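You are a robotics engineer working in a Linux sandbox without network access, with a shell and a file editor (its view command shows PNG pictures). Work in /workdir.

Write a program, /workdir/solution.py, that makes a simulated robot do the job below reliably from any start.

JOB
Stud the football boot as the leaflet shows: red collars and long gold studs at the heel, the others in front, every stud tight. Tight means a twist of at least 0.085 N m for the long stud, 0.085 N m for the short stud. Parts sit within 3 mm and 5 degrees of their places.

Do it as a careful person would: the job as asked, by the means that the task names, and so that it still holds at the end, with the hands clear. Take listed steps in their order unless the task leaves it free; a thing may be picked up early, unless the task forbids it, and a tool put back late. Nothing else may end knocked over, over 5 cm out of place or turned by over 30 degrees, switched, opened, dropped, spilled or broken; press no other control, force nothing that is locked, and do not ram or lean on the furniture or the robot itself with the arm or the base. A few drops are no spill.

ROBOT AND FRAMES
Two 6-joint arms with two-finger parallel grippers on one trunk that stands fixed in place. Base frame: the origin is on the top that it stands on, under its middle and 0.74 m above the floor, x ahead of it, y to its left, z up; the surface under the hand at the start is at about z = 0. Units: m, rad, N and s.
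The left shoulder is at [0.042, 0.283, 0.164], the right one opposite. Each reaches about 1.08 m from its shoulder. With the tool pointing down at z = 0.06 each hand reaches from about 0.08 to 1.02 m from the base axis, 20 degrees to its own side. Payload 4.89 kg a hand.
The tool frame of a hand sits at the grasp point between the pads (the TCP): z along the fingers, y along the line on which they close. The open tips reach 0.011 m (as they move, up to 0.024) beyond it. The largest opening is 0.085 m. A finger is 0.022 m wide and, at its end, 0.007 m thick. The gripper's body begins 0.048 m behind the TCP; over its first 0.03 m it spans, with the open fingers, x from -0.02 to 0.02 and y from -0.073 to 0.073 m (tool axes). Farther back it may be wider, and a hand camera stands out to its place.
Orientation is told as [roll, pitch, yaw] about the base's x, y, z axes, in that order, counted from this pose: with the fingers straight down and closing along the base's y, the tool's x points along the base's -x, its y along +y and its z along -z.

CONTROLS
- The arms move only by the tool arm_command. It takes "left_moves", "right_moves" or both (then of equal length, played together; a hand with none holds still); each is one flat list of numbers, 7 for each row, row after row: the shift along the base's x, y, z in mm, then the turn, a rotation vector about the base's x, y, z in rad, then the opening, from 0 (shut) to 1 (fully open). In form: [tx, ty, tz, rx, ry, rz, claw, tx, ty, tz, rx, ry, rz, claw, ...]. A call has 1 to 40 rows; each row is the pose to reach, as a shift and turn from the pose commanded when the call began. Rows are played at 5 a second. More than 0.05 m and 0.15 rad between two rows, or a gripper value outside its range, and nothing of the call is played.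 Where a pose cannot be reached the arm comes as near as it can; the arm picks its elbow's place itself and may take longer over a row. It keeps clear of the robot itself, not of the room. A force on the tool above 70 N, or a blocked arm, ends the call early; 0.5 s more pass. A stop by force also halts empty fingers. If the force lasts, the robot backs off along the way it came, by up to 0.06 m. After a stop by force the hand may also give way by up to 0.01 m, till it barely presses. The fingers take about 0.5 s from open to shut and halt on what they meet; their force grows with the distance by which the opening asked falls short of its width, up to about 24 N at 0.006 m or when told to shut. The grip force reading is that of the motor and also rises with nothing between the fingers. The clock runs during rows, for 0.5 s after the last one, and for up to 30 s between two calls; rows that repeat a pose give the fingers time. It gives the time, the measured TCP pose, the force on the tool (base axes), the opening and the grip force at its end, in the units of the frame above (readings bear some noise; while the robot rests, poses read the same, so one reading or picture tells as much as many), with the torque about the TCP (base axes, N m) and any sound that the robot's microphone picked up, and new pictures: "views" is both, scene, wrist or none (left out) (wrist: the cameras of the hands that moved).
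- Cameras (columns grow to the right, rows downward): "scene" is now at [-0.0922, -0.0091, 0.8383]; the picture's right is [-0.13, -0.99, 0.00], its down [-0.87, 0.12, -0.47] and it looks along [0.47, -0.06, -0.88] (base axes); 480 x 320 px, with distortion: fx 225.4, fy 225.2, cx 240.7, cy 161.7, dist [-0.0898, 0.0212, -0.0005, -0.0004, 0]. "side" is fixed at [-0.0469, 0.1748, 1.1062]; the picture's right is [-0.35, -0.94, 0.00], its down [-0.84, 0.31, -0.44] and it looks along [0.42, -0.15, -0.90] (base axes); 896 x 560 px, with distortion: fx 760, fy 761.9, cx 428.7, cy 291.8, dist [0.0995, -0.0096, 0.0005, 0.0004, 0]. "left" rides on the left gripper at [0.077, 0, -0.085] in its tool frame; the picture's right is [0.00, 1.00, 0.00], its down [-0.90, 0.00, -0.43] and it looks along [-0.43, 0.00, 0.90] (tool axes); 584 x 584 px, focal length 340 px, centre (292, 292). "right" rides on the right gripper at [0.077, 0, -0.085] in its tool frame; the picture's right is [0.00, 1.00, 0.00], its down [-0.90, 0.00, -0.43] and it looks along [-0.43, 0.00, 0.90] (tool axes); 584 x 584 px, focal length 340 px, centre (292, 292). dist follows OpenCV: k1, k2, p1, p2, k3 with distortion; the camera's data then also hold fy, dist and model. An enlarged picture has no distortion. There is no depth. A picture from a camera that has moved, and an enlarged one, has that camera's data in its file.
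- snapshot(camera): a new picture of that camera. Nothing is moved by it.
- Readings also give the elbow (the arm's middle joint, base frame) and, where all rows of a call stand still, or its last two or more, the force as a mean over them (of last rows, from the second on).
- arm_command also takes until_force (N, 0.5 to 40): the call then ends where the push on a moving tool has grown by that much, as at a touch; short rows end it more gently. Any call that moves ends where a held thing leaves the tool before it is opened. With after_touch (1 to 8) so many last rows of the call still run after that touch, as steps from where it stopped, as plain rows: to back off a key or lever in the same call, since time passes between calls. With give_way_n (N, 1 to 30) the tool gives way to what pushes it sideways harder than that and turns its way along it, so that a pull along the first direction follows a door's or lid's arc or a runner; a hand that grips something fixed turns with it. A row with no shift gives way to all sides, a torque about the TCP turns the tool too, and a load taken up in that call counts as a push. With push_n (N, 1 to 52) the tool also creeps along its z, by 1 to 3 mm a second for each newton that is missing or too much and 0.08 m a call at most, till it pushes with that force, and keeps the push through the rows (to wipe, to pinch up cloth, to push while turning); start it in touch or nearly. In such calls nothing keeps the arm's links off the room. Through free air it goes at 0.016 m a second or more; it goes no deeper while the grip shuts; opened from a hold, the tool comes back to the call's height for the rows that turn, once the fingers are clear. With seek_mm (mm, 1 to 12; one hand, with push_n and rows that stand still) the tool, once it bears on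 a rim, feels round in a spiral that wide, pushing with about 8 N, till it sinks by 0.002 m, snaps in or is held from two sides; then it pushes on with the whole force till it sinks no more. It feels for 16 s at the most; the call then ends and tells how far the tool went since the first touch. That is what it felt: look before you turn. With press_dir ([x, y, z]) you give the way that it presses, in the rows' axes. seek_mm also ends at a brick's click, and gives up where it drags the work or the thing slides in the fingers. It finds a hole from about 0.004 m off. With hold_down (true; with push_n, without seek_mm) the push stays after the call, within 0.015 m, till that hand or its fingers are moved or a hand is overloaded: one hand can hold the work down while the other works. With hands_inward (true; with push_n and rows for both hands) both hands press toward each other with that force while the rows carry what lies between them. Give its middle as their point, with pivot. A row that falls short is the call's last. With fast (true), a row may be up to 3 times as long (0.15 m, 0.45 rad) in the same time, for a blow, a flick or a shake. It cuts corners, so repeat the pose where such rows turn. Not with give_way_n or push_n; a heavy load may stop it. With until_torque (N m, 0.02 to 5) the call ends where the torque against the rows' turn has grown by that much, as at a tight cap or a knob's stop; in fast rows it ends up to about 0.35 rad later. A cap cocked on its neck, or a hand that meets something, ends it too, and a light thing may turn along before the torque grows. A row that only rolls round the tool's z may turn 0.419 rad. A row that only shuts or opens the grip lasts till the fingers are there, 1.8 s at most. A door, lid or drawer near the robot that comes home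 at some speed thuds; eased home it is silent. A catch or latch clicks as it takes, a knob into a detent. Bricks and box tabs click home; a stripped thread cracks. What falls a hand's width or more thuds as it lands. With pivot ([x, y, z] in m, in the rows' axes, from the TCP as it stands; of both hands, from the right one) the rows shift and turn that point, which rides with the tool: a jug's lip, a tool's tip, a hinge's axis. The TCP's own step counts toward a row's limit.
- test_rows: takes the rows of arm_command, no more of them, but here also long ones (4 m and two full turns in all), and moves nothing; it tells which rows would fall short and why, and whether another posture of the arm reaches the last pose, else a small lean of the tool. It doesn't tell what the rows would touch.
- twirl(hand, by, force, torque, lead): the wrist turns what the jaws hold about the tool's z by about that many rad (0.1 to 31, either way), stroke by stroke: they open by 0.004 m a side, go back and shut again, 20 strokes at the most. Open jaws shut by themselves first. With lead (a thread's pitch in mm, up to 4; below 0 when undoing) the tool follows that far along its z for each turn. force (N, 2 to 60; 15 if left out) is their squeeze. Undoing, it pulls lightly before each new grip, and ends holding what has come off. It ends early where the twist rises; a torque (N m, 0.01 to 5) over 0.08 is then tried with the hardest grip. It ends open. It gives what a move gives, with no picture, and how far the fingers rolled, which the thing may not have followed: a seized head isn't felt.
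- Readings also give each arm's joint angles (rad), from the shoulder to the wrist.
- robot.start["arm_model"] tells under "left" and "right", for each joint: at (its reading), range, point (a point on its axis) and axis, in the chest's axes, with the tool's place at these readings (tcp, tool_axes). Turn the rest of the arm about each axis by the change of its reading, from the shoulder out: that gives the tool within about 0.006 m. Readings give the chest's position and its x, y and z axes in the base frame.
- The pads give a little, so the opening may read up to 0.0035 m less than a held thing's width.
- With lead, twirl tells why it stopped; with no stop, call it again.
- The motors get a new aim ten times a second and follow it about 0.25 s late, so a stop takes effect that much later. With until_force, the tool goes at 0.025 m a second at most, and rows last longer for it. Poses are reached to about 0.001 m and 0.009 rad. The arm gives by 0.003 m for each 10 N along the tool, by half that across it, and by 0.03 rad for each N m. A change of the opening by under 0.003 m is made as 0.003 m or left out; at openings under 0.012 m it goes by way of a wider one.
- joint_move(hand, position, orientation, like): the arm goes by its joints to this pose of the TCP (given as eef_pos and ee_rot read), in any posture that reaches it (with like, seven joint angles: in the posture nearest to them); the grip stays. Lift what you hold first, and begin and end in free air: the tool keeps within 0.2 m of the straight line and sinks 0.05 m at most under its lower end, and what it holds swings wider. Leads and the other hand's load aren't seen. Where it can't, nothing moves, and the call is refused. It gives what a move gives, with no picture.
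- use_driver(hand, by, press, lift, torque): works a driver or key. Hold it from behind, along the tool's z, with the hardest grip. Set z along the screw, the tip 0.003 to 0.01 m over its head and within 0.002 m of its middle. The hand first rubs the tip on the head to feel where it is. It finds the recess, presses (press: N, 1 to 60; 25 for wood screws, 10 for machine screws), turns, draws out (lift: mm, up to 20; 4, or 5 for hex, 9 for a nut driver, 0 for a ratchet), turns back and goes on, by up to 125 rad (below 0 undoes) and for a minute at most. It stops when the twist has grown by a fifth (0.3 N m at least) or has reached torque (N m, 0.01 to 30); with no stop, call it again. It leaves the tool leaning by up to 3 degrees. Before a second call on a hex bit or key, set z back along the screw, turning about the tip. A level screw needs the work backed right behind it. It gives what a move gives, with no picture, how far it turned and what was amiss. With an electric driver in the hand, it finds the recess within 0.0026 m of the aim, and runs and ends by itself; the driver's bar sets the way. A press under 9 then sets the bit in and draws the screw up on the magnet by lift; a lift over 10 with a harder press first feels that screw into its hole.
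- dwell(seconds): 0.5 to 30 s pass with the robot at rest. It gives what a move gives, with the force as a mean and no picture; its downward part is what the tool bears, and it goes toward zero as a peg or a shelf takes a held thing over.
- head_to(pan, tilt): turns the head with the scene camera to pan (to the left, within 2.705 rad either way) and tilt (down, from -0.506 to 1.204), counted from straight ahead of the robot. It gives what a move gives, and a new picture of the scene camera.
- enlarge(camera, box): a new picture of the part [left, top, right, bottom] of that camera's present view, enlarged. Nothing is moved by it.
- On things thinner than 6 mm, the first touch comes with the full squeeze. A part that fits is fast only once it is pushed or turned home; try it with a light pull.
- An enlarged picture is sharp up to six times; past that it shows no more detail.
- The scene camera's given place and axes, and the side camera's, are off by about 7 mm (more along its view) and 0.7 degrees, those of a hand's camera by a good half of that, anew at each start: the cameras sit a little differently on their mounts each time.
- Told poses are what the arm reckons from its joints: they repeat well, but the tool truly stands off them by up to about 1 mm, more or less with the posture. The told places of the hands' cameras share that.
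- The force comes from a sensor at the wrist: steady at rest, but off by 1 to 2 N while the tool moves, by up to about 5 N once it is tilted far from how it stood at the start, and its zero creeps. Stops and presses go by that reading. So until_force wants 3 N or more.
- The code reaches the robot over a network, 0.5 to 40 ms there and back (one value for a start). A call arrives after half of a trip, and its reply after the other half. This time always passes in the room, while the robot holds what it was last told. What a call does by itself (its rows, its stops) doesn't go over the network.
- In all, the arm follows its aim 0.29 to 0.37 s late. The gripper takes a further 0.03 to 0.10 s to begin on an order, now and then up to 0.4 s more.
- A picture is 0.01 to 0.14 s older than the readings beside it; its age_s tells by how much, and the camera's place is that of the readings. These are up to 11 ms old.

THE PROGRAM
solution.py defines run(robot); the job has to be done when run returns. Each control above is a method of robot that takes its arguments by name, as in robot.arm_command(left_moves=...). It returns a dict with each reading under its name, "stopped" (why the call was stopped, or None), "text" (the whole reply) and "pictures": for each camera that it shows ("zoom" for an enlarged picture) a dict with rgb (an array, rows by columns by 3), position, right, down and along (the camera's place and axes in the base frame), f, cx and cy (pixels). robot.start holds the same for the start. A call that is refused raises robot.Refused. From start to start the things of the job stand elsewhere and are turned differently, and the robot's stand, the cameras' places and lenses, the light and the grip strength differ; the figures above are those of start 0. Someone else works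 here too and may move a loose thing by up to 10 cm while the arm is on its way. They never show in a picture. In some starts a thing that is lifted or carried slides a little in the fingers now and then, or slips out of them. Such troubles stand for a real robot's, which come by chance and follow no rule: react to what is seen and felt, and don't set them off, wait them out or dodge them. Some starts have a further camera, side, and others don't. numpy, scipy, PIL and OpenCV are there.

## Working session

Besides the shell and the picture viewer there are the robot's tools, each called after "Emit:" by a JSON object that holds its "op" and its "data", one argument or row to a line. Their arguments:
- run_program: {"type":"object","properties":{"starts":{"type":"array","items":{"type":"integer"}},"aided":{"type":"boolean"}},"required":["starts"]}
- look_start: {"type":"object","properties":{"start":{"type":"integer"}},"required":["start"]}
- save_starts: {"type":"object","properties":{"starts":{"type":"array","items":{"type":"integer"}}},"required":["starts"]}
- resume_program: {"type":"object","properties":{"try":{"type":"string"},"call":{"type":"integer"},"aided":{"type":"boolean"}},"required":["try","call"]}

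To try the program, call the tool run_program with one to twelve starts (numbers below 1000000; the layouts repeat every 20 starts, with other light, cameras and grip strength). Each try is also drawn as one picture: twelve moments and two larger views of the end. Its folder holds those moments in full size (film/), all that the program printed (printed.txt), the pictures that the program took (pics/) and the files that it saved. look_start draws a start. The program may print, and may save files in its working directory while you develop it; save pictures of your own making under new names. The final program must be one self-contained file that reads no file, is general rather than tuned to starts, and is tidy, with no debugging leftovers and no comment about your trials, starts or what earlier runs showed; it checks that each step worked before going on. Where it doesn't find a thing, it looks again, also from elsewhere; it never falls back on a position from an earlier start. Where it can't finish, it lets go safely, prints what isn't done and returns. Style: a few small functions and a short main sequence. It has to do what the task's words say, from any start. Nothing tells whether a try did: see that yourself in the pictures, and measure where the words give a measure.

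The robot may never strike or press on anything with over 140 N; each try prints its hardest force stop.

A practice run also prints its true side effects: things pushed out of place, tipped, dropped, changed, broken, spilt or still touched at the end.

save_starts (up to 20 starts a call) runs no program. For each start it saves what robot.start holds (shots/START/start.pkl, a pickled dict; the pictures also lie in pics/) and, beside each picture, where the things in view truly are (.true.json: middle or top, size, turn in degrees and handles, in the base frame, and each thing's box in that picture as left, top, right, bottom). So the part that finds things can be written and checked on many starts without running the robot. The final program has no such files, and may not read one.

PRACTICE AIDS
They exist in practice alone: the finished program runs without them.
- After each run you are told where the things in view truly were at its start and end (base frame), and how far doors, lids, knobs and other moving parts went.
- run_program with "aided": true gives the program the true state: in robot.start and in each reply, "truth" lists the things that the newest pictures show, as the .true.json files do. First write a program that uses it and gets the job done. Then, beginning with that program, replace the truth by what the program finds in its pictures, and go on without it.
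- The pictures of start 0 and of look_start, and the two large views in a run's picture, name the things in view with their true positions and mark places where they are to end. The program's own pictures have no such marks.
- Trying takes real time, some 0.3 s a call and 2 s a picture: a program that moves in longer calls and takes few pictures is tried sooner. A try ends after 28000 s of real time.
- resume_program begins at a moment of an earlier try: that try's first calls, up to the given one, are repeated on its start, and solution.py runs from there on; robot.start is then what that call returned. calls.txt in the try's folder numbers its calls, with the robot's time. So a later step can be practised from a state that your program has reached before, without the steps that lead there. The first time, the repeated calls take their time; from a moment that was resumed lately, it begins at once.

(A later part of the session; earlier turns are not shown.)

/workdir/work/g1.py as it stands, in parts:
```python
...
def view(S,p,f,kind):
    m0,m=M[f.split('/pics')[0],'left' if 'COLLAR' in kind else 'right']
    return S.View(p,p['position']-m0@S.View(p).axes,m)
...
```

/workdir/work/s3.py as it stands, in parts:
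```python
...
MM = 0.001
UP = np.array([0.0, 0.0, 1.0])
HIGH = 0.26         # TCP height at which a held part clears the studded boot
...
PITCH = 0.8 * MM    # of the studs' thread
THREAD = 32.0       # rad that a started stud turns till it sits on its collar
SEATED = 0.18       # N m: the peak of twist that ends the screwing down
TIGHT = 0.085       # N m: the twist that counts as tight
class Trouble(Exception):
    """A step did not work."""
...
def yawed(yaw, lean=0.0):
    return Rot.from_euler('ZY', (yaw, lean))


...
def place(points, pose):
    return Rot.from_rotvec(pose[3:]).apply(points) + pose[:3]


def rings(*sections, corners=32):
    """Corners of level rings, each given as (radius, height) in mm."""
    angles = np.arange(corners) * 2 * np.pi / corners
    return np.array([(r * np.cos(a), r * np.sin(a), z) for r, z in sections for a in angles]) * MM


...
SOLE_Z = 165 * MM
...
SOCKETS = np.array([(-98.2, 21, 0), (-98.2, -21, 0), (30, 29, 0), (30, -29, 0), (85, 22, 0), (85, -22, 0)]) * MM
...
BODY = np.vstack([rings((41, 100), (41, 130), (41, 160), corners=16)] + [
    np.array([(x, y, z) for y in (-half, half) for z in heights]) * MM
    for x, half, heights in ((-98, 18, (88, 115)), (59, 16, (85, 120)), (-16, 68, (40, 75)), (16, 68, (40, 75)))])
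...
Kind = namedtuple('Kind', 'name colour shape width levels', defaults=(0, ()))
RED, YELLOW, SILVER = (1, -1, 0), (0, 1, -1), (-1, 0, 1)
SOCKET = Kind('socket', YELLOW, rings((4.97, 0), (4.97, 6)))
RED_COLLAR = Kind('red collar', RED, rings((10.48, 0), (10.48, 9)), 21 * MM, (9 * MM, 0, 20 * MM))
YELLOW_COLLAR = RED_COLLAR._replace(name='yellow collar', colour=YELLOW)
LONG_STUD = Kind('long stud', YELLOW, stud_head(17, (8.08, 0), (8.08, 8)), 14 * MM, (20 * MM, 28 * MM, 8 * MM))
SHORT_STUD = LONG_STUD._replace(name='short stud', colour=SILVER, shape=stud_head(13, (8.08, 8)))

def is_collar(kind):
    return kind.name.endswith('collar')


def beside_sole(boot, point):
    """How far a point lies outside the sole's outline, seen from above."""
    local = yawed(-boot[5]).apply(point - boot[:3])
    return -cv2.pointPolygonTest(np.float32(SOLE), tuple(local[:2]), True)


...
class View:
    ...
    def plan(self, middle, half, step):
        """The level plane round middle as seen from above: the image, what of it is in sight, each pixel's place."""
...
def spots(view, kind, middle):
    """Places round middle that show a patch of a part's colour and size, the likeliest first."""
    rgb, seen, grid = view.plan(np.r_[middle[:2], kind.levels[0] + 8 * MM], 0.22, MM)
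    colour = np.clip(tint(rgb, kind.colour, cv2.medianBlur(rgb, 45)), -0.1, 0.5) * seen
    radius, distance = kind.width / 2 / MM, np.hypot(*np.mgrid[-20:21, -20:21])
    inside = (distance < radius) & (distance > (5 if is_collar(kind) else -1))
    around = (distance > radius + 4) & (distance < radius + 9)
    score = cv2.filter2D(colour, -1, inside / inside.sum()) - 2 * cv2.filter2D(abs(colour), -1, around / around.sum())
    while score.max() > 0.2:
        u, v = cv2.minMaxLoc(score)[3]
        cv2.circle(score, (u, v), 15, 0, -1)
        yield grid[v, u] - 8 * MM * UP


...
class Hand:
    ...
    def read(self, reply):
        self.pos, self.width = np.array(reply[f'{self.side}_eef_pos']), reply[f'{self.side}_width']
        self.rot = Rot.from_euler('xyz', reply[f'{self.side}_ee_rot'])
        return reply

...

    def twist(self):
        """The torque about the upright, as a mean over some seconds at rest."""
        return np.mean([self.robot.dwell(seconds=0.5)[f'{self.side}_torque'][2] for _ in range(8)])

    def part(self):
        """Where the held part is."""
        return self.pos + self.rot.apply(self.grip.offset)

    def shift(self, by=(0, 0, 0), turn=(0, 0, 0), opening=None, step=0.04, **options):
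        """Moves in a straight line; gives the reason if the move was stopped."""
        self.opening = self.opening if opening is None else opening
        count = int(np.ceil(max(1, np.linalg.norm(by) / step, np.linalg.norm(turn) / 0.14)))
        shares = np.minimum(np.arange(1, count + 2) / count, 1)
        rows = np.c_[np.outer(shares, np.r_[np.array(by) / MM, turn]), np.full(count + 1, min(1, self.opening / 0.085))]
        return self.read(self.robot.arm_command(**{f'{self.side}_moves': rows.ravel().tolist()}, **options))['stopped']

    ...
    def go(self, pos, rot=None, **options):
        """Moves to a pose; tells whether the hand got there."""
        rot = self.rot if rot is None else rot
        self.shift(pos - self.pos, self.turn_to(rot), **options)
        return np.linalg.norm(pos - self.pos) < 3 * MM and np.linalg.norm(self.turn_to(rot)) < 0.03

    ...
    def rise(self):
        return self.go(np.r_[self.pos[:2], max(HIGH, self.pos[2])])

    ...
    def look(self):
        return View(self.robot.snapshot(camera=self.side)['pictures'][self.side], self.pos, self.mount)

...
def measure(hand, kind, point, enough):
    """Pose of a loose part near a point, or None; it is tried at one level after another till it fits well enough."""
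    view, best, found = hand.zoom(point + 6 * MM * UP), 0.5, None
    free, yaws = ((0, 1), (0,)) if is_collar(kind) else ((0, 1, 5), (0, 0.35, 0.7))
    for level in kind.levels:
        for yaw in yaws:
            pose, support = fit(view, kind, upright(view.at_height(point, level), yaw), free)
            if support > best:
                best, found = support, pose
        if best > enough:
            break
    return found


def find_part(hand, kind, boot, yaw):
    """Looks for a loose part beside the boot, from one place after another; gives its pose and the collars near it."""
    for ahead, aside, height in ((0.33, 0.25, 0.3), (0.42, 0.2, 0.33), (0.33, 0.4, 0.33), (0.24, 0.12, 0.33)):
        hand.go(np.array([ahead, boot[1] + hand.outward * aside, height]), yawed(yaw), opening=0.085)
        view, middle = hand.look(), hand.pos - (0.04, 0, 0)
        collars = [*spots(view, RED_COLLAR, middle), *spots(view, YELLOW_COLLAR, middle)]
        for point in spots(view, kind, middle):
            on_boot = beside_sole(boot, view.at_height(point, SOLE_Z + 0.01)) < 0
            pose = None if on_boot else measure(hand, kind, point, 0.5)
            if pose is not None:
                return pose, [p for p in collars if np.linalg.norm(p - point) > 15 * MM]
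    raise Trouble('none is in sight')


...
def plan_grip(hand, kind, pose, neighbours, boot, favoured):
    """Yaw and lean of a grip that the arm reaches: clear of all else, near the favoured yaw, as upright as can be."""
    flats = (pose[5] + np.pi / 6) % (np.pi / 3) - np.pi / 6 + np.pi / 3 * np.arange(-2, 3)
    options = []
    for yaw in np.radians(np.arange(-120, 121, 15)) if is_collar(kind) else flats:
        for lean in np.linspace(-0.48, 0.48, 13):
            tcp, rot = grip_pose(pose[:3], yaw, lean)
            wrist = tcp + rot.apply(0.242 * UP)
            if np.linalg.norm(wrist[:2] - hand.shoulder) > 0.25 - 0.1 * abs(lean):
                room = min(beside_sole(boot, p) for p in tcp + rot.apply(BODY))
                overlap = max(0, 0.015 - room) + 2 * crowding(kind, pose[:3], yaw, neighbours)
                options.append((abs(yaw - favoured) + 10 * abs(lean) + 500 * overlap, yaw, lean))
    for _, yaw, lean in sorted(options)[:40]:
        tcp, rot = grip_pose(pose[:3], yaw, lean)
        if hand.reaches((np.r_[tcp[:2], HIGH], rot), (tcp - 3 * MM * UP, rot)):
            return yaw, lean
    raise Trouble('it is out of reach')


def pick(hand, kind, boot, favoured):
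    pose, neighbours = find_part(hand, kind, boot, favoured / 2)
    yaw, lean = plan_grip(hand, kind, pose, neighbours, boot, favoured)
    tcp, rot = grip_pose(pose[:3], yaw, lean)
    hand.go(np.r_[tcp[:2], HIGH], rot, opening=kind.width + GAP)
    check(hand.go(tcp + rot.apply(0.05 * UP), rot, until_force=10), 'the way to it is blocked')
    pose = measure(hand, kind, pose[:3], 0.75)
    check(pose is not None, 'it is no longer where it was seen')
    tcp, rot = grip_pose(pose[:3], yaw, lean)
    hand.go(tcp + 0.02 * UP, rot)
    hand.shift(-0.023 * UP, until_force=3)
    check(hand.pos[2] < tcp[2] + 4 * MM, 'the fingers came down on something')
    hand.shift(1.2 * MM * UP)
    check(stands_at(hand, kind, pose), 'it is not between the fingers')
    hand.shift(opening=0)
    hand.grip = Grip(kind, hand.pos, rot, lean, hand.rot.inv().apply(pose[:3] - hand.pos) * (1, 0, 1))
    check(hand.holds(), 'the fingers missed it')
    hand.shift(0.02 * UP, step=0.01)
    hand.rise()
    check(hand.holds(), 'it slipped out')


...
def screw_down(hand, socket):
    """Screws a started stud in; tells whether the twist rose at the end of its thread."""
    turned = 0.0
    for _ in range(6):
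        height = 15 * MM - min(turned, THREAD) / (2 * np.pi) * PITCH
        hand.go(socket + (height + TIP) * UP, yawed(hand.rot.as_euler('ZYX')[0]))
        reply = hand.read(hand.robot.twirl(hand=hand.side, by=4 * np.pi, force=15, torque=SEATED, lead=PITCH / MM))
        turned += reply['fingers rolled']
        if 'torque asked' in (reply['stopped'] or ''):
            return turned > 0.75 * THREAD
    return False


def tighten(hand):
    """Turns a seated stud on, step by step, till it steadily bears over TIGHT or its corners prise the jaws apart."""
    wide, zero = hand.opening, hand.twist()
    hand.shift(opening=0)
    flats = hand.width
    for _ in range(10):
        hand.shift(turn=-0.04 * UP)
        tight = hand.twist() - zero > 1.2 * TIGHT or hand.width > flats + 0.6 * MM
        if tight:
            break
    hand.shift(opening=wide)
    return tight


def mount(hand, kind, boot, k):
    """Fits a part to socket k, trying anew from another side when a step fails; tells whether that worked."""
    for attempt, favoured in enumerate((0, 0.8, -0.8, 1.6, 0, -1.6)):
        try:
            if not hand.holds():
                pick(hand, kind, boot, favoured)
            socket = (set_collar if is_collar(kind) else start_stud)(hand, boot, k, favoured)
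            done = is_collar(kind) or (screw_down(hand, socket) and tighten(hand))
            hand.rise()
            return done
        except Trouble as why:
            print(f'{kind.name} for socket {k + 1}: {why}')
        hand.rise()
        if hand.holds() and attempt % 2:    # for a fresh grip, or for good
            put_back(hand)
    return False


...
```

Emit:
{"op": "run_program", "data": {
  "starts": [52410,52411,52412,52413,52414,52415,52416,52417,52418,52419]
}}

```text
start 52410: the program ran to its end; ended at 1580 s after 586 calls; force stops 0; side effects: none; picture: runs/033_start52410/film.png
truly, at the start (base frame, m): football boot middle [0.235, -0.026, 0.086], turned 33.0 degrees; red stud collar middle [0.271, 0.274, 0.014], turned -95.0 degrees; red stud collar middle [0.203, 0.189, 0.014], turned -95.0 degrees; yellow stud collar middle [0.229, 0.283, 0.014], turned -99.0 degrees; yellow stud collar middle [0.207, 0.234, 0.014], turned -95.0 degrees; yellow stud collar middle [0.267, 0.229, 0.014], turned -95.0 degrees; yellow stud collar middle [0.274, 0.175, 0.014], turned 34.0 degrees; long stud middle [0.198, -0.26, 0.025], turned -88.0 degrees; long stud middle [0.259, -0.303, 0.025], turned -88.0 degrees; short stud middle [0.196, -0.216, 0.023], turned -88.0 degrees; short stud middle [0.256, -0.213, 0.023], turned -88.0 degrees; short stud middle [0.258, -0.258, 0.023], turned -88.0 degrees; short stud middle [0.2, -0.305, 0.023], turned -88.0 degrees; boot leaflet middle [0.471, 0.344, 0.133], turned -81.0 degrees
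truly, at the end (base frame, m): football boot middle [0.234, -0.027, 0.086], turned 33.0 degrees; red stud collar middle [0.163, -0.097, 0.169], turned -96.0 degrees; red stud collar middle [0.14, -0.062, 0.169], turned -97.0 degrees; yellow stud collar middle [0.294, 0.037, 0.169], turned -99.0 degrees; yellow stud collar middle [0.276, -0.035, 0.169], turned -96.0 degrees; yellow stud collar middle [0.244, 0.014, 0.169], turned -96.0 degrees; yellow stud collar middle [0.317, 0.0, 0.169], turned 33.0 degrees; long stud middle [0.141, -0.062, 0.178], turned 21.0 degrees; long stud middle [0.163, -0.097, 0.178], turned 79.0 degrees; short stud middle [0.294, 0.037, 0.176], turned 82.0 degrees; short stud middle [0.318, 0.0, 0.176], turned 81.0 degrees; short stud middle [0.244, 0.014, 0.176], turned 81.0 degrees; short stud middle [0.275, -0.035, 0.176], turned 19.0 degrees

start 52411: the program ran to its end; ended at 1628 s after 629 calls; force stops 0; side effects: none; picture: runs/033_start52411/film.png
truly, at the start (base frame, m): football boot middle [0.263, 0.03, 0.086], turned 6.0 degrees; red stud collar middle [0.259, 0.283, 0.014], turned -90.0 degrees; red stud collar middle [0.199, 0.193, 0.014], turned -90.0 degrees; yellow stud collar middle [0.199, 0.283, 0.014], turned -90.0 degrees; yellow stud collar middle [0.199, 0.238, 0.014], turned -90.0 degrees; yellow stud collar middle [0.259, 0.238, 0.014], turned -90.0 degrees; yellow stud collar middle [0.246, 0.188, 0.014], turned -8.0 degrees; long stud middle [0.205, -0.287, 0.025], turned -89.0 degrees; long stud middle [0.266, -0.33, 0.025], turned -89.0 degrees; short stud middle [0.204, -0.242, 0.023], turned -89.0 degrees; short stud middle [0.264, -0.24, 0.023], turned -89.0 degrees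; short stud middle [0.265, -0.285, 0.023], turned -89.0 degrees; short stud middle [0.206, -0.332, 0.023], turned -89.0 degrees; boot leaflet middle [0.45, 0.351, 0.133], turned -86.0 degrees
truly, at the end (base frame, m): football boot middle [0.262, 0.029, 0.086], turned 6.0 degrees; red stud collar middle [0.168, -0.002, 0.169], turned -91.0 degrees; red stud collar middle [0.163, 0.04, 0.169], turned -90.0 degrees; yellow stud collar middle [0.295, 0.004, 0.169], turned -61.0 degrees; yellow stud collar middle [0.349, 0.017, 0.169], turned -122.0 degrees; yellow stud collar middle [0.344, 0.061, 0.169], turned -91.0 degrees; yellow stud collar middle [0.289, 0.061, 0.169], turned -5.0 degrees; long stud middle [0.163, 0.039, 0.178], turned 82.0 degrees; long stud middle [0.167, -0.002, 0.178], turned 82.0 degrees; short stud middle [0.349, 0.017, 0.176], turned 82.0 degrees; short stud middle [0.344, 0.06, 0.176], turned 80.0 degrees; short stud middle [0.295, 0.004, 0.176], turned 80.0 degrees; short stud middle [0.289, 0.061, 0.176], turned 21.0 degrees
yellow collar for socket 6: it is no longer where it was seen

start 52412: the program ran to its end; ended at 1759 s after 738 calls; force stops 0; side effects: none; picture: runs/033_start52412/film.png
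truly, at the start (base frame, m): football boot middle [0.305, 0.008, 0.086], turned -77.0 degrees; red stud collar middle [0.322, 0.298, 0.014], turned -100.0 degrees; red stud collar middle [0.248, 0.219, 0.014], turned -100.0 degrees; yellow stud collar middle [0.263, 0.308, 0.014], turned -100.0 degrees; yellow stud collar middle [0.255, 0.263, 0.014], turned -100.0 degrees; yellow stud collar middle [0.315, 0.253, 0.014], turned -100.0 degrees; yellow stud collar middle [0.307, 0.209, 0.014], turned -100.0 degrees; long stud middle [0.25, -0.233, 0.025], turned -90.0 degrees; long stud middle [0.31, -0.278, 0.025], turned -90.0 degrees; short stud middle [0.25, -0.188, 0.023], turned -90.0 degrees; short stud middle [0.31, -0.188, 0.023], turned -90.0 degrees; short stud middle [0.31, -0.233, 0.023], turned -90.0 degrees; short stud middle [0.25, -0.278, 0.023], turned -90.0 degrees; boot leaflet middle [0.495, 0.382, 0.133], turned -91.0 degrees; stud board middle [0.28, -0.233, 0.01], turned -90.0 degrees
truly, at the end (base frame, m): football boot middle [0.304, 0.005, 0.086], turned -77.0 degrees; red stud collar middle [0.263, 0.097, 0.169], turned -122.0 degrees; red stud collar middle [0.303, 0.106, 0.169], turned -86.0 degrees; yellow stud collar middle [0.339, -0.018, 0.169], turned -102.0 degrees; yellow stud collar middle [0.345, -0.072, 0.169], turned -101.0 degrees; yellow stud collar middle [0.283, -0.03, 0.169], turned -103.0 degrees; yellow stud collar middle [0.302, -0.082, 0.169], turned -132.0 degrees; long stud middle [0.262, 0.096, 0.178], turned 76.0 degrees; long stud middle [0.303, 0.106, 0.178], turned 75.0 degrees; short stud middle [0.345, -0.073, 0.176], turned 81.0 degrees; short stud middle [0.283, -0.03, 0.176], turned -16.0 degrees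; short stud middle [0.302, -0.082, 0.176], turned 78.0 degrees; short stud middle [0.339, -0.017, 0.176], turned 79.0 degrees

start 52413: the program ran to its end; ended at 1662 s after 638 calls; force stops 0; side effects: none; picture: runs/033_start52413/film.png
truly, at the start (base frame, m): football boot middle [0.319, -0.047, 0.086], turned 30.0 degrees; red stud collar middle [0.315, 0.275, 0.014], turned -90.0 degrees; red stud collar middle [0.255, 0.185, 0.014], turned -90.0 degrees; yellow stud collar middle [0.255, 0.275, 0.014], turned -90.0 degrees; yellow stud collar middle [0.255, 0.23, 0.014], turned -90.0 degrees; yellow stud collar middle [0.315, 0.23, 0.014], turned -90.0 degrees; yellow stud collar middle [0.299, 0.188, 0.014], turned 52.0 degrees; long stud middle [0.25, -0.282, 0.025], turned -94.0 degrees; long stud middle [0.306, -0.332, 0.025], turned -94.0 degrees; short stud middle [0.253, -0.238, 0.023], turned -94.0 degrees; short stud middle [0.313, -0.242, 0.023], turned -94.0 degrees; short stud middle [0.31, -0.287, 0.023], turned -94.0 degrees; short stud middle [0.246, -0.327, 0.023], turned -94.0 degrees; boot leaflet middle [0.504, 0.337, 0.133], turned -84.0 degrees
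truly, at the end (base frame, m): football boot middle [0.319, -0.047, 0.086], turned 30.0 degrees; red stud collar middle [0.245, -0.114, 0.169], turned -90.0 degrees; red stud collar middle [0.224, -0.078, 0.169], turned -90.0 degrees; yellow stud collar middle [0.404, -0.024, 0.169], turned -90.0 degrees; yellow stud collar middle [0.331, -0.007, 0.169], turned -90.0 degrees; yellow stud collar middle [0.382, 0.014, 0.169], turned -91.0 degrees; yellow stud collar middle [0.36, -0.057, 0.169], turned 51.0 degrees; long stud middle [0.224, -0.078, 0.178], turned 82.0 degrees; long stud middle [0.245, -0.114, 0.178], turned 80.0 degrees; short stud middle [0.331, -0.007, 0.176], turned 83.0 degrees; short stud middle [0.382, 0.015, 0.176], turned 81.0 degrees; short stud middle [0.404, -0.023, 0.176], turned 80.0 degrees; short stud middle [0.36, -0.057, 0.176], turned 79.0 degrees

start 52414: the program ran to its end; ended at 1612 s after 635 calls; force stops 0; side effects: none; picture: runs/033_start52414/film.png
truly, at the start (base frame, m): football boot middle [0.344, -0.014, 0.086], turned -79.0 degrees; red stud collar middle [0.371, 0.273, 0.014], turned -91.0 degrees; red stud collar middle [0.323, 0.173, 0.014], turned -10.0 degrees; yellow stud collar middle [0.311, 0.274, 0.014], turned -91.0 degrees; yellow stud collar middle [0.311, 0.229, 0.014], turned -91.0 degrees; yellow stud collar middle [0.371, 0.228, 0.014], turned -91.0 degrees; yellow stud collar middle [0.37, 0.183, 0.014], turned -91.0 degrees; long stud middle [0.302, -0.277, 0.025], turned -91.0 degrees; long stud middle [0.362, -0.323, 0.025], turned -91.0 degrees; short stud middle [0.303, -0.232, 0.023], turned -91.0 degrees; short stud middle [0.363, -0.233, 0.023], turned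 -91.0 degrees; short stud middle [0.362, -0.278, 0.023], turned -91.0 degrees; short stud middle [0.302, -0.322, 0.023], turned -91.0 degrees; boot leaflet middle [0.573, 0.289, 0.133], turned -83.0 degrees; collar board middle [0.341, 0.229, 0.005], turned -91.0 degrees; stud board middle [0.332, -0.277, 0.01], turned -91.0 degrees
truly, at the end (base frame, m): football boot middle [0.342, -0.016, 0.086], turned -79.0 degrees; red stud collar middle [0.303, 0.076, 0.169], turned -92.0 degrees; red stud collar middle [0.344, 0.084, 0.169], turned -56.0 degrees; yellow stud collar middle [0.38, -0.095, 0.169], turned -92.0 degrees; yellow stud collar middle [0.376, -0.039, 0.169], turned -91.0 degrees; yellow stud collar middle [0.319, -0.051, 0.169], turned -102.0 degrees; yellow stud collar middle [0.337, -0.103, 0.169], turned -108.0 degrees; long stud middle [0.344, 0.084, 0.178], turned 82.0 degrees; long stud middle [0.303, 0.077, 0.178], turned 80.0 degrees; short stud middle [0.38, -0.095, 0.176], turned 81.0 degrees; short stud middle [0.376, -0.04, 0.176], turned 82.0 degrees; short stud middle [0.319, -0.051, 0.176], turned 82.0 degrees; short stud middle [0.337, -0.103, 0.176], turned 80.0 degrees

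start 52415: the program ran to its end; ended at 1768 s after 772 calls; force stops 0; side effects: none; picture: runs/033_start52415/film.png
truly, at the start (base frame, m): football boot middle [0.301, 0.004, 0.086], turned -70.0 degrees; red stud collar middle [0.307, 0.322, 0.014], turned -83.0 degrees; red stud collar middle [0.258, 0.226, 0.014], turned -83.0 degrees; yellow stud collar middle [0.248, 0.315, 0.014], turned -83.0 degrees; yellow stud collar middle [0.253, 0.271, 0.014], turned -83.0 degrees; yellow stud collar middle [0.313, 0.278, 0.014], turned -83.0 degrees; yellow stud collar middle [0.318, 0.233, 0.014], turned -83.0 degrees; long stud middle [0.255, -0.24, 0.025], turned -90.0 degrees; long stud middle [0.315, -0.285, 0.025], turned -90.0 degrees; short stud middle [0.255, -0.195, 0.023], turned -90.0 degrees; short stud middle [0.315, -0.195, 0.023], turned -90.0 degrees; short stud middle [0.315, -0.24, 0.023], turned -90.0 degrees; short stud middle [0.255, -0.285, 0.023], turned -90.0 degrees; boot leaflet middle [0.504, 0.4, 0.133], turned -91.0 degrees
truly, at the end (base frame, m): football boot middle [0.301, 0.003, 0.086], turned -70.0 degrees; red stud collar middle [0.248, 0.088, 0.169], turned -85.0 degrees; red stud collar middle [0.288, 0.102, 0.169], turned -83.0 degrees; yellow stud collar middle [0.338, -0.015, 0.169], turned -84.0 degrees; yellow stud collar middle [0.284, -0.035, 0.169], turned -85.0 degrees; yellow stud collar middle [0.309, -0.085, 0.169], turned -61.0 degrees; yellow stud collar middle [0.35, -0.07, 0.169], turned -107.0 degrees; long stud middle [0.248, 0.088, 0.178], turned 76.0 degrees; long stud middle [0.287, 0.102, 0.178], turned 77.0 degrees; short stud middle [0.35, -0.07, 0.176], turned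 89.0 degrees; short stud middle [0.338, -0.016, 0.176], turned 138.0 degrees; short stud middle [0.308, -0.085, 0.176], turned 76.0 degrees; short stud middle [0.283, -0.035, 0.176], turned 75.0 degrees
yellow collar for socket 5: it is no longer where it was seen

start 52416: the program ran to its end; ended at 1641 s after 719 calls; force stops 0; side effects: none; picture: runs/033_start52416/film.png
truly, at the start (base frame, m): football boot middle [0.295, -0.061, 0.086], turned -3.0 degrees; red stud collar middle [0.315, 0.325, 0.014], turned -90.0 degrees; red stud collar middle [0.255, 0.235, 0.014], turned -90.0 degrees; yellow stud collar middle [0.255, 0.325, 0.014], turned -90.0 degrees; yellow stud collar middle [0.236, 0.288, 0.014], turned -154.0 degrees; yellow stud collar middle [0.315, 0.28, 0.014], turned -90.0 degrees; yellow stud collar middle [0.315, 0.235, 0.014], turned -90.0 degrees; long stud middle [0.247, -0.216, 0.025], turned -90.0 degrees; long stud middle [0.307, -0.261, 0.025], turned -90.0 degrees; short stud middle [0.247, -0.171, 0.023], turned -90.0 degrees; short stud middle [0.307, -0.171, 0.023], turned -90.0 degrees; short stud middle [0.307, -0.216, 0.023], turned -90.0 degrees; short stud middle [0.247, -0.261, 0.023], turned -90.0 degrees; boot leaflet middle [0.505, 0.314, 0.133], turned -96.0 degrees; stud board middle [0.277, -0.216, 0.01], turned -90.0 degrees; yellow duster middle [0.371, -0.478, 0.022], its own corners [[0.342, -0.524, 0.001], [0.256, -0.465, 0.001], [0.408, -0.506, 0.052], [0.43, -0.561, 0.001]], 20% lying open
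truly, at the end (base frame, m): football boot middle [0.295, -0.062, 0.086], turned -3.0 degrees; red stud collar middle [0.199, -0.035, 0.169], turned -126.0 degrees; red stud collar middle [0.295, -0.063, 0.17], turned -47.0 degrees; yellow stud collar middle [0.324, -0.092, 0.169], turned -91.0 degrees; yellow stud collar middle [0.381, -0.045, 0.169], turned -155.0 degrees; yellow stud collar middle [0.327, -0.035, 0.169], turned -74.0 degrees; yellow stud collar middle [0.378, -0.088, 0.169], turned -92.0 degrees; long stud middle [0.199, -0.035, 0.178], turned 83.0 degrees; long stud middle [0.307, -0.261, 0.025], turned -90.0 degrees; short stud middle [0.323, -0.092, 0.176], turned 20.0 degrees; short stud middle [0.327, -0.034, 0.176], turned 20.0 degrees; short stud middle [0.381, -0.045, 0.176], turned 80.0 degrees; short stud middle [0.379, -0.089, 0.176], turned 79.0 degrees
red collar for socket 1: it slipped out
red collar for socket 2: none is in sight
red collar for socket 2: none is in sight
red collar for socket 2: none is in sight
red collar for socket 2: none is in sight
red collar for socket 2: none is in sight
red collar for socket 2: none is in sight
Not done: the red collar for socket 2.
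long stud for socket 2: the red collar is not where it should be
long stud for socket 2: the red collar is not where it should be
long stud for socket 2: the red collar is not where it should be
long stud for socket 2: the red collar is not where it should be
long stud for socket 2: the red collar is not where it should be
long stud for socket 2: the red collar is not where it should be
Not done: the long stud for socket 2.

start 52417: the program ran to its end; ended at 1582 s after 605 calls; force stops 0; side effects: none; picture: runs/033_start52417/film.png
truly, at the start (base frame, m): football boot middle [0.254, -0.019, 0.086], turned 178.0 degrees; red stud collar middle [0.315, 0.326, 0.014], turned -89.0 degrees; red stud collar middle [0.258, 0.235, 0.014], turned -89.0 degrees; yellow stud collar middle [0.255, 0.325, 0.014], turned -89.0 degrees; yellow stud collar middle [0.256, 0.28, 0.014], turned -89.0 degrees; yellow stud collar middle [0.316, 0.281, 0.014], turned -89.0 degrees; yellow stud collar middle [0.318, 0.236, 0.014], turned -89.0 degrees; long stud middle [0.255, -0.218, 0.025], turned -87.0 degrees; long stud middle [0.317, -0.26, 0.025], turned -87.0 degrees; short stud middle [0.253, -0.173, 0.023], turned -87.0 degrees; short stud middle [0.313, -0.17, 0.023], turned -87.0 degrees; short stud middle [0.315, -0.215, 0.023], turned -87.0 degrees; short stud middle [0.258, -0.263, 0.023], turned -87.0 degrees; boot leaflet middle [0.508, 0.336, 0.133], turned -78.0 degrees
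truly, at the end (base frame, m): football boot middle [0.252, -0.021, 0.086], turned 178.0 degrees; red stud collar middle [0.349, -0.045, 0.169], turned -88.0 degrees; red stud collar middle [0.351, -0.003, 0.169], turned -88.0 degrees; yellow stud collar middle [0.221, -0.049, 0.169], turned -88.0 degrees; yellow stud collar middle [0.222, 0.009, 0.169], turned -74.0 degrees; yellow stud collar middle [0.167, -0.04, 0.169], turned -89.0 degrees; yellow stud collar middle [0.168, 0.004, 0.169], turned -88.0 degrees; long stud middle [0.349, -0.044, 0.178], turned 82.0 degrees; long stud middle [0.351, -0.002, 0.178], turned 82.0 degrees; short stud middle [0.223, 0.009, 0.176], turned 82.0 degrees; short stud middle [0.221, -0.049, 0.176], turned 83.0 degrees; short stud middle [0.166, -0.04, 0.176], turned 82.0 degrees; short stud middle [0.168, 0.004, 0.176], turned 81.0 degrees

start 52418: the program ran to its end; ended at 1689 s after 679 calls; force stops 0; side effects: none; picture: runs/033_start52418/film.png
truly, at the start (base frame, m): football boot middle [0.279, -0.034, 0.086], turned 36.0 degrees; red stud collar middle [0.306, 0.284, 0.014], turned -86.0 degrees; red stud collar middle [0.259, 0.181, 0.014], turned 119.0 degrees; yellow stud collar middle [0.246, 0.28, 0.014], turned -86.0 degrees; yellow stud collar middle [0.249, 0.235, 0.014], turned -86.0 degrees; yellow stud collar middle [0.328, 0.237, 0.014], turned -88.0 degrees; yellow stud collar middle [0.326, 0.175, 0.014], turned -130.0 degrees; long stud middle [0.252, -0.262, 0.025], turned -89.0 degrees; long stud middle [0.313, -0.306, 0.025], turned -89.0 degrees; short stud middle [0.252, -0.217, 0.023], turned -89.0 degrees; short stud middle [0.312, -0.216, 0.023], turned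 -89.0 degrees; short stud middle [0.312, -0.261, 0.023], turned -89.0 degrees; short stud middle [0.253, -0.307, 0.023], turned -89.0 degrees; boot leaflet middle [0.495, 0.328, 0.133], turned -96.0 degrees; yellow duster middle [0.371, -0.528, 0.022], its own corners [[0.342, -0.574, 0.001], [0.256, -0.515, 0.001], [0.408, -0.556, 0.052], [0.43, -0.611, 0.001]], 20% lying open; collar board middle [0.279, 0.237, 0.005], turned -86.0 degrees
truly, at the end (base frame, m): football boot middle [0.279, -0.035, 0.086], turned 36.0 degrees; red stud collar middle [0.187, -0.074, 0.169], turned -87.0 degrees; red stud collar middle [0.212, -0.109, 0.169], turned 115.0 degrees; yellow stud collar middle [0.32, -0.041, 0.169], turned -87.0 degrees; yellow stud collar middle [0.287, 0.006, 0.169], turned -91.0 degrees; yellow stud collar middle [0.336, 0.033, 0.169], turned -92.0 degrees; yellow stud collar middle [0.361, -0.003, 0.169], turned -132.0 degrees; long stud middle [0.187, -0.075, 0.178], turned 76.0 degrees; long stud middle [0.212, -0.109, 0.178], turned 81.0 degrees; short stud middle [0.286, 0.007, 0.176], turned 65.0 degrees; short stud middle [0.32, -0.041, 0.176], turned 83.0 degrees; short stud middle [0.335, 0.033, 0.176], turned 83.0 degrees; short stud middle [0.361, -0.003, 0.176], turned 79.0 degrees
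Not done: the short stud for socket 3.

start 52419: the program ran to its end; ended at 1790 s after 799 calls; force stops 0; side effects: none; picture: runs/033_start52419/film.png
truly, at the start (base frame, m): football boot middle [0.248, -0.075, 0.086], turned 107.0 degrees; red stud collar middle [0.265, 0.225, 0.014], turned -90.0 degrees; red stud collar middle [0.205, 0.135, 0.014], turned -90.0 degrees; yellow stud collar middle [0.205, 0.225, 0.014], turned -90.0 degrees; yellow stud collar middle [0.205, 0.18, 0.014], turned -90.0 degrees; yellow stud collar middle [0.265, 0.18, 0.014], turned -90.0 degrees; yellow stud collar middle [0.265, 0.135, 0.014], turned -90.0 degrees; long stud middle [0.255, -0.374, 0.025], turned -90.0 degrees; short stud middle [0.195, -0.284, 0.023], turned -90.0 degrees; short stud middle [0.255, -0.284, 0.023], turned -90.0 degrees; short stud middle [0.255, -0.329, 0.023], turned -90.0 degrees; yellow duster middle [0.322, -0.578, 0.022], its own corners [[0.292, -0.624, 0.001], [0.207, -0.565, 0.001], [0.358, -0.606, 0.052], [0.38, -0.661, 0.001]], 20% lying open; boot leaflet middle [0.441, 0.304, 0.133], turned -88.0 degrees
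truly, at the end (base frame, m): football boot middle [0.245, -0.075, 0.086], turned 108.0 degrees; red stud collar middle [0.255, -0.174, 0.169], turned -90.0 degrees; red stud collar middle [0.295, -0.162, 0.169], turned -60.0 degrees; yellow stud collar middle [0.24, 0.013, 0.169], turned -90.0 degrees; yellow stud collar middle [0.199, -0.001, 0.169], turned -90.0 degrees; yellow stud collar middle [0.209, -0.055, 0.169], turned -90.0 degrees; yellow stud collar middle [0.264, -0.038, 0.169], turned -90.0 degrees; long stud middle [0.295, -0.162, 0.178], turned 79.0 degrees; short stud middle [0.209, -0.055, 0.176], turned 22.0 degrees; short stud middle [0.264, -0.038, 0.176], turned 141.0 degrees; short stud middle [0.241, 0.013, 0.176], turned 78.0 degrees
Not done: the short stud for socket 5.
```

```bash
cd /workdir; grep -l -i "slipped\|missed it\|did not catch\|met nothing" runs/*/printed.txt runs/*/out.txt 2>/dev/null | while read f; do echo "$f: $(grep -i 'slipped\|missed it\|did not catch\|met nothing' $f | head -3 | tr '\n' '|')"; done; grep -h "leaves\|left the\|thud" runs/*/out.txt | cut -c1-220 | sort | uniq -c | head -20; sed -n 62,95p runs/033_start52416/calls.txt | tr '\n' ';'; echo;  sed -n 262,280p runs/027_start7401/calls.txt | tr '\n' ';'; ls runs/033_start52416/pics | grep png | sed -n 20,32p | tr '\n' ' '
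```

```text
runs/022_start203/printed.txt: red collar for socket 2: the fingers missed it|
runs/022_start219/printed.txt: red collar for socket 1: the fingers missed it|
runs/023_start217/printed.txt: yellow collar for socket 3: the fingers missed it|
runs/023_start25/printed.txt: yellow collar for socket 3: it slipped out|
runs/027_start7401/printed.txt: yellow collar for socket 4: it slipped out|
runs/033_start52416/printed.txt: red collar for socket 1: it slipped out|
runs/022_start203/out.txt: red collar for socket 2: the fingers missed it|
runs/022_start219/out.txt: red collar for socket 1: the fingers missed it|
runs/023_start217/out.txt: yellow collar for socket 3: the fingers missed it|
runs/023_start25/out.txt: yellow collar for socket 3: it slipped out|
runs/024_start200/out.txt: long stud for socket 1: its thread did not catch|
runs/024_start207/out.txt: red collar for socket 2: the fingers missed it|long stud for socket 1: its thread did not catch|
runs/024_start219/out.txt: long stud for socket 1: its thread did not catch|long stud for socket 1: its thread did not catch|
runs/024_start25/out.txt: long stud for socket 1: its thread did not catch|
      1    !! call 108 ['run', 'run', '<module>', '_run_code'] ['heard: thud']
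      1    !! call 109 ['shift', 'run', 'run', '<module>'] ['heard: thud']
      1    !! call 111 ['shift', 'run', 'run', '<module>'] ['heard: thud']
      1    !! call 125 ['shift', 'run', 'run', '<module>'] ['heard: thud']
      1    !! call 126 ['run', 'run', '<module>', '_run_code'] ['heard: thud']
      1    !! call 143 ['run', 'run', '<module>', '_run_code'] ['heard: thud']
      1    !! call 145 ['run', 'run', '<module>', '_run_code'] ['heard: thud']
      1    !! call 146 ['shift', 'run', 'run', '<module>'] ['heard: thud']
      1    !! call 148 ['shift', 'run', 'run', '<module>'] ['heard: thud']
      1    !! call 160 ['run', 'run', '<module>', '_run_code'] ['heard: thud']
      1    !! call 165 ['shift', 'run', 'run', '<module>'] ['heard: thud']
      1    !! call 170 ['shift', 'run', 'run', '<module>'] ['heard: thud']
      1    !! call 178 ['shift', 'run', 'run', '<module>'] ['heard: thud']
      1    !! call 179 ['run', 'run', '<module>', '_run_code'] ['heard: thud']
      1    !! call 183 ['run', 'run', '<module>', '_run_code'] ['heard: thud']
      1    !! call 187 ['shift', 'pick', 'mount', 'mount'] stopped in row 3 (left hand): the held thing left the tool; the commanded pose is now the measured one
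      1    !! call 196 ['shift', 'run', 'run', '<module>'] ['heard: thud']
      1    !! call 197 ['shift', 'run', 'run', '<module>'] ['heard: thud']
      2    !! call 200 ['run', 'run', '<module>', '_run_code'] ['heard: thud']
      1    !! call 215 ['shift', 'run', 'run', '<module>'] ['heard: thud']
62 105.6 s arm_command;63 106.9 s arm_command;64 109.0 s arm_command;65 111.5 s arm_command;66 111.6 s test_rows;67 113.0 s arm_command;68 114.1 s arm_command;69 116.3 s arm_command;70 116.4 s snapshot;71 116.5 s enlarge;72 116.7 s test_rows;73 118.4 s arm_command;74 126.4 s arm_command;75 126.4 s enlarge;76 127.5 s arm_command;77 129.2 s arm_command;78 130.3 s arm_command;79 130.3 s enlarge;80 131.6 s arm_command;81 132.9 s arm_command;82 134.9 s arm_command;83 137.8 s arm_command;84 137.8 s test_rows;85 139.3 s arm_command;86 139.3 s enlarge;87 140.4 s arm_command;88 142.1 s arm_command;89 143.3 s arm_command;90 144.4 s arm_command;91 145.4 s arm_command;92 145.5 s enlarge;93 146.6 s arm_command;94 148.8 s arm_command;95 148.9 s snapshot;
262 642.7 s arm_command;263 643.7 s arm_command;264 644.8 s arm_command;265 644.8 s enlarge;266 645.8 s arm_command;267 648.5 s arm_command;268 648.5 s snapshot;269 648.6 s enlarge;270 648.8 s test_rows;271 650.0 s arm_command;272 657.9 s arm_command;273 657.9 s enlarge;274 659.0 s arm_command;275 660.7 s arm_command;276 661.7 s arm_command;277 661.7 s enlarge;278 663.0 s arm_command;279 664.2 s arm_command;280 666.2 s arm_command;064_left.png 065_zoom.png 071_zoom.png 075_zoom.png 086_left.png 087_zoom.png 093_zoom.png 097_zoom.png 105_zoom.png 112_zoom.png 115_left.png 118_left.png 120_left.png 
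```

View /workdir/runs/033_start52416/film.png

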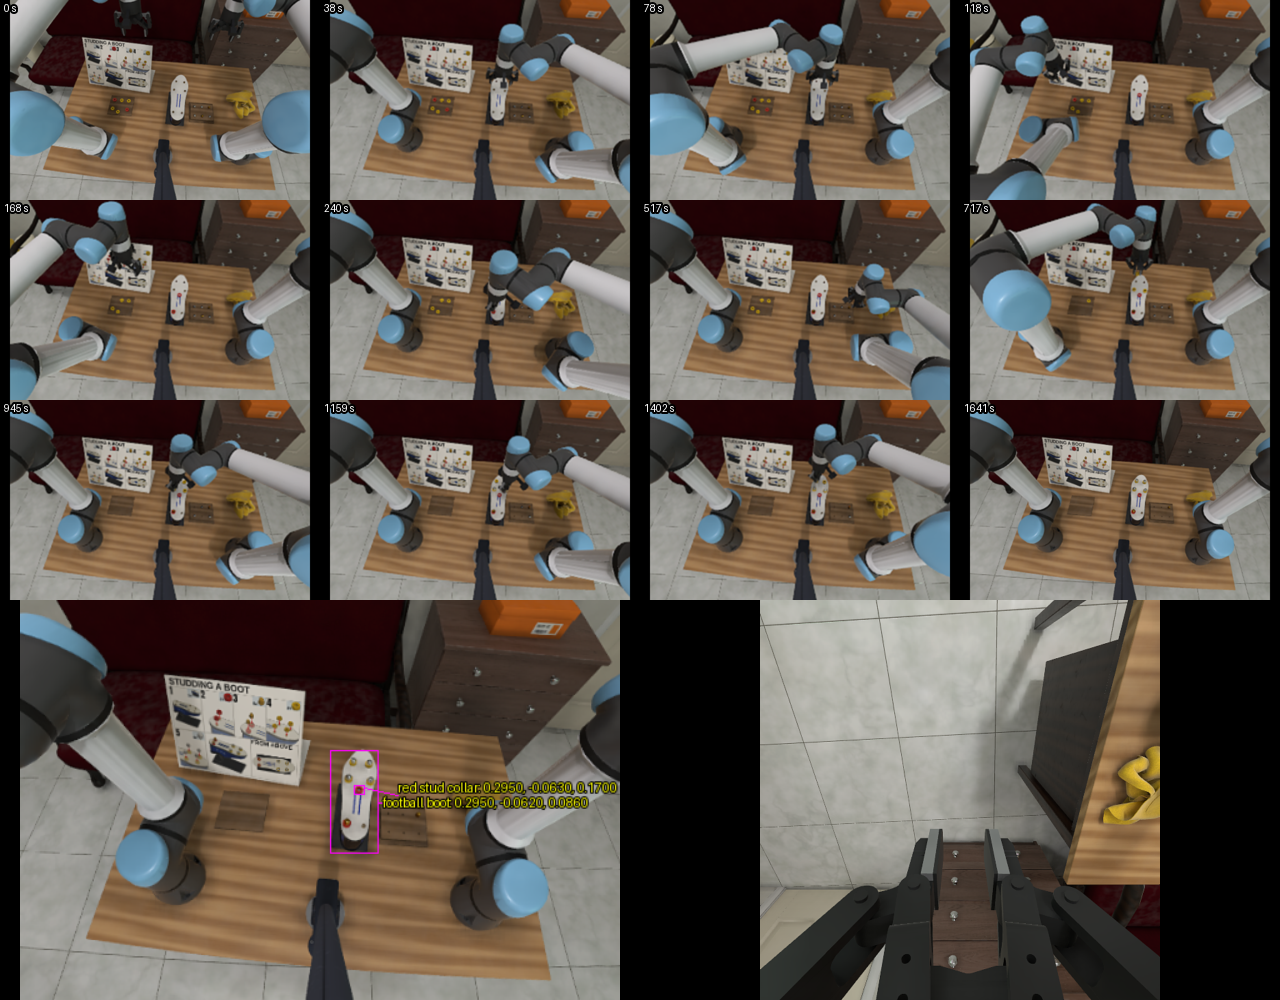

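```bash
cd /workdir; python3 - <<'E'
s=open('work/s3.py').read()
def rep(a,b):
    global s
    assert s.count(a)==1,(s.count(a),a)
    s=s.replace(a,b)
rep('''THREAD = 32.0 ''','''STARTED = 15 * MM   # height of a stud's head over the sole where its thread begins
THREAD = 32.0 ''')
rep("height = 15 * MM - min(turned","height = STARTED - min(turned")
rep('''RED_COLLAR = Kind('red collar', RED, rings((10.48, 0), (10.48, 9)), 21 * MM, (9 * MM, 0, 20 * MM))''',
'''RED_COLLAR = Kind('red collar', RED, rings((10.48, 0), (10.48, 9)), 21 * MM,
                  (9 * MM, 0, 20 * MM, SOLE_Z, SOLE_Z + 6 * MM))''')
rep('''14 * MM, (20 * MM, 28 * MM, 8 * MM))''','''14 * MM,
                 (20 * MM, 28 * MM, 8 * MM, SOLE_Z + STARTED))''')
rep('''    """Places round middle that show a patch of a part's colour and size, the likeliest first."""
    rgb, seen, grid = view.plan(np.r_[middle[:2], kind.levels[0] + 8 * MM], 0.22, MM)''',
'''    """Places on the level round middle that show a patch of a part's colour and size, the likeliest first."""
    rgb, seen, grid = view.plan(middle + 8 * MM * UP, 0.22, MM)''')
rep('''    for level in kind.levels:
''','''    for level in [z for z in kind.levels if abs(z - point[2]) < 0.05]:
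''')
rep('''def find_part(hand, kind, boot, yaw):
    """Looks for a loose part beside the boot, from one place after another; gives its pose and the collars near it."""
    for ahead, aside, height in ((0.33, 0.25, 0.3), (0.42, 0.2, 0.33), (0.33, 0.4, 0.33), (0.24, 0.12, 0.33)):
''','''def find_on_sole(hand, kind, boot, k):
    """Looks on the boot for the part that was meant for socket k; gives its pose and the sockets round it, or None."""
    sockets = place(SOCKETS, boot)
    hand.go(np.r_[boot[:2] + (0.02, 0), 0.36], yawed(0), opening=0.085)
    for point in spots(hand.look(), kind, boot[:3]) if is_collar(kind) else [sockets[k] + STARTED * UP]:
        fitted = any(np.linalg.norm(point - socket) < 15 * MM for socket in sockets[:k])
        pose = None if fitted or beside_sole(boot, point) > 0 else measure(hand, kind, point, 0.75)
        if pose is not None:
            return pose, [socket for socket in sockets if np.linalg.norm(socket[:2] - pose[:2]) > 8 * MM]
    return None


def find_on_table(hand, kind, boot, yaw):
    """Looks for a loose part beside the boot, from one place after another; gives its pose and the collars near it."""
    for ahead, aside, height in ((0.33, 0.25, 0.3), (0.42, 0.2, 0.33), (0.33, 0.4, 0.33), (0.24, 0.12, 0.33),
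                                 (0.55, 0, 0.33), (0.33, -0.15, 0.33)):
''')
rep("view, middle = hand.look(), hand.pos - (0.04, 0, 0)","view, middle = hand.look(), np.r_[hand.pos[:2] - (0.04, 0), kind.levels[0]]")
rep('''                room = min(beside_sole(boot, p) for p in tcp + rot.apply(BODY))
''','''                room = min(beside_sole(boot, p) for p in tcp + rot.apply(BODY)) if tcp[2] < SOLE_Z else 1
''')
rep('''def pick(hand, kind, boot, favoured):
    pose, neighbours = find_part(hand, kind, boot, favoured / 2)
''','''def pick(hand, kind, pose, neighbours, boot, favoured):
''')
rep('''                pick(hand, kind, boot, favoured)
''','''                fallen = find_on_sole(hand, kind, boot, k) if attempt else None
                pick(hand, kind, *(fallen or find_on_table(hand, kind, boot, favoured / 2)), boot, favoured)
''')
rep('''    def twist(self):
        """The torque about the upright, as a mean over some seconds at rest."""
        return np.mean([self.robot.dwell(seconds=0.5)[f'{self.side}_torque'][2] for _ in range(8)])

''','')
rep('''        self.rot = Rot.from_euler('xyz', reply[f'{self.side}_ee_rot'])
''','''        self.rot, self.twist = Rot.from_euler('xyz', reply[f'{self.side}_ee_rot']), reply[f'{self.side}_torque'][2]
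''')
a=s.index('def tighten(hand):'); b=s.index('def mount(hand, kind')
s=s[:a]+'''def tighten(hand):
    """Turns a seated stud on in small steps; tells whether the mean twist of the last few came to be well over TIGHT."""
    wide, zero, twists, tight = hand.opening, hand.twist, [], False
    hand.shift(opening=0)
    while not tight and len(twists) < 10:
        hand.shift(turn=-0.03 * UP)
        twists.append(hand.twist - zero)
        tight = len(twists) >= 4 and np.mean(twists[-4:]) > 1.4 * TIGHT
    hand.shift(opening=wide)
    return tight


'''+s[b:]
open('work/s4.py','w').write(s)
open('work/inj2.py','w').write('''

# ---- test harness: drops, and a log of the tightening ----
_tighten, _lower, _seen, _read, _row = tighten, lower, {}, Hand.read, []
def read(h, r):
    _read(h, r); _row.append('%.2f/%.1f' % (h.twist, h.width * 1000)); return r
Hand.read = read
def _truth(hand, names):
    r = hand.robot.snapshot(camera=hand.side)
    return sorted(([u for u in r['truth'] if u['name'].endswith(names)]), key=lambda u: np.linalg.norm((np.array(u['centre']) - hand.pos)[:2]))
def tighten(hand):
    y0 = _truth(hand, 'stud')[0]['yaw']; _row.clear(); z = hand.twist; ok = _tighten(hand)
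    print('   T', ok, y0, '->', _truth(hand, 'stud')[0]['yaw'], 'zero', z, *_row[1:-1])
    return ok
DROPS = PLAN
def lower(hand, boot, k, target, favoured, roll=0.0):
    key = (hand.grip.kind.name, k)
    if key in DROPS and key not in _seen:
        _seen[key] = 1
        how, a, h = DROPS[key]
        socket = place(SOCKETS, boot)[k]
        start = hand.part()
        if how == 'way': goal = start + (boot[:3] - start) * a
        else:
            hand.go(np.r_[boot[:2], HIGH]); goal = boot[:3] + (socket - boot[:3]) * a
        rot = yawed(0, hand.grip.lean)
        hand.go(np.r_[goal[:2], HIGH] - rot.apply(hand.grip.offset) * (1, 1, 0), rot)
        if h: hand.go(np.r_[goal[:2], SOLE_Z + h] - rot.apply(hand.grip.offset), rot)
        hand.shift(opening=0.04); hand.shift(); hand.shift(opening=0); hand.rise()
        T = _truth(hand, ('collar' if is_collar(hand.grip.kind) else 'stud'))
        print('DROP', key, DROPS[key], 'at', goal.round(3), [(t['name'], t['centre']) for t in T[:1]])
        raise Trouble('it slipped out')
    return _lower(hand, boot, k, target, favoured, roll)
''')
E
awk 'length>120 {print FILENAME": "FNR}' work/s4.py
cat > work/mk.sh <<'E'
#!/bin/bash
# usage: mk.sh source "plan"
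python3 - "$1" "$2" <<'P'
import sys
open('/workdir/solution.py','w').write(open(sys.argv[1]).read()+open('/workdir/work/inj2.py').read().replace('PLAN',sys.argv[2]))
P
E
chmod +x work/mk.sh; work/mk.sh work/s4.py "{('red collar',0):('sole',0,0),('red collar',1):('sole',1,0.02),('long stud',0):('sole',1,0.025),('yellow collar',2):('sole',0.4,0),('yellow collar',3):('sole',1,0.05),('yellow collar',4):('way',0.5,0),('yellow collar',5):('sole',0.6,0),('short stud',3):('sole',1,0.03)}"; python3 -c "import solution"
```

```text
work/s4.py: 550
```

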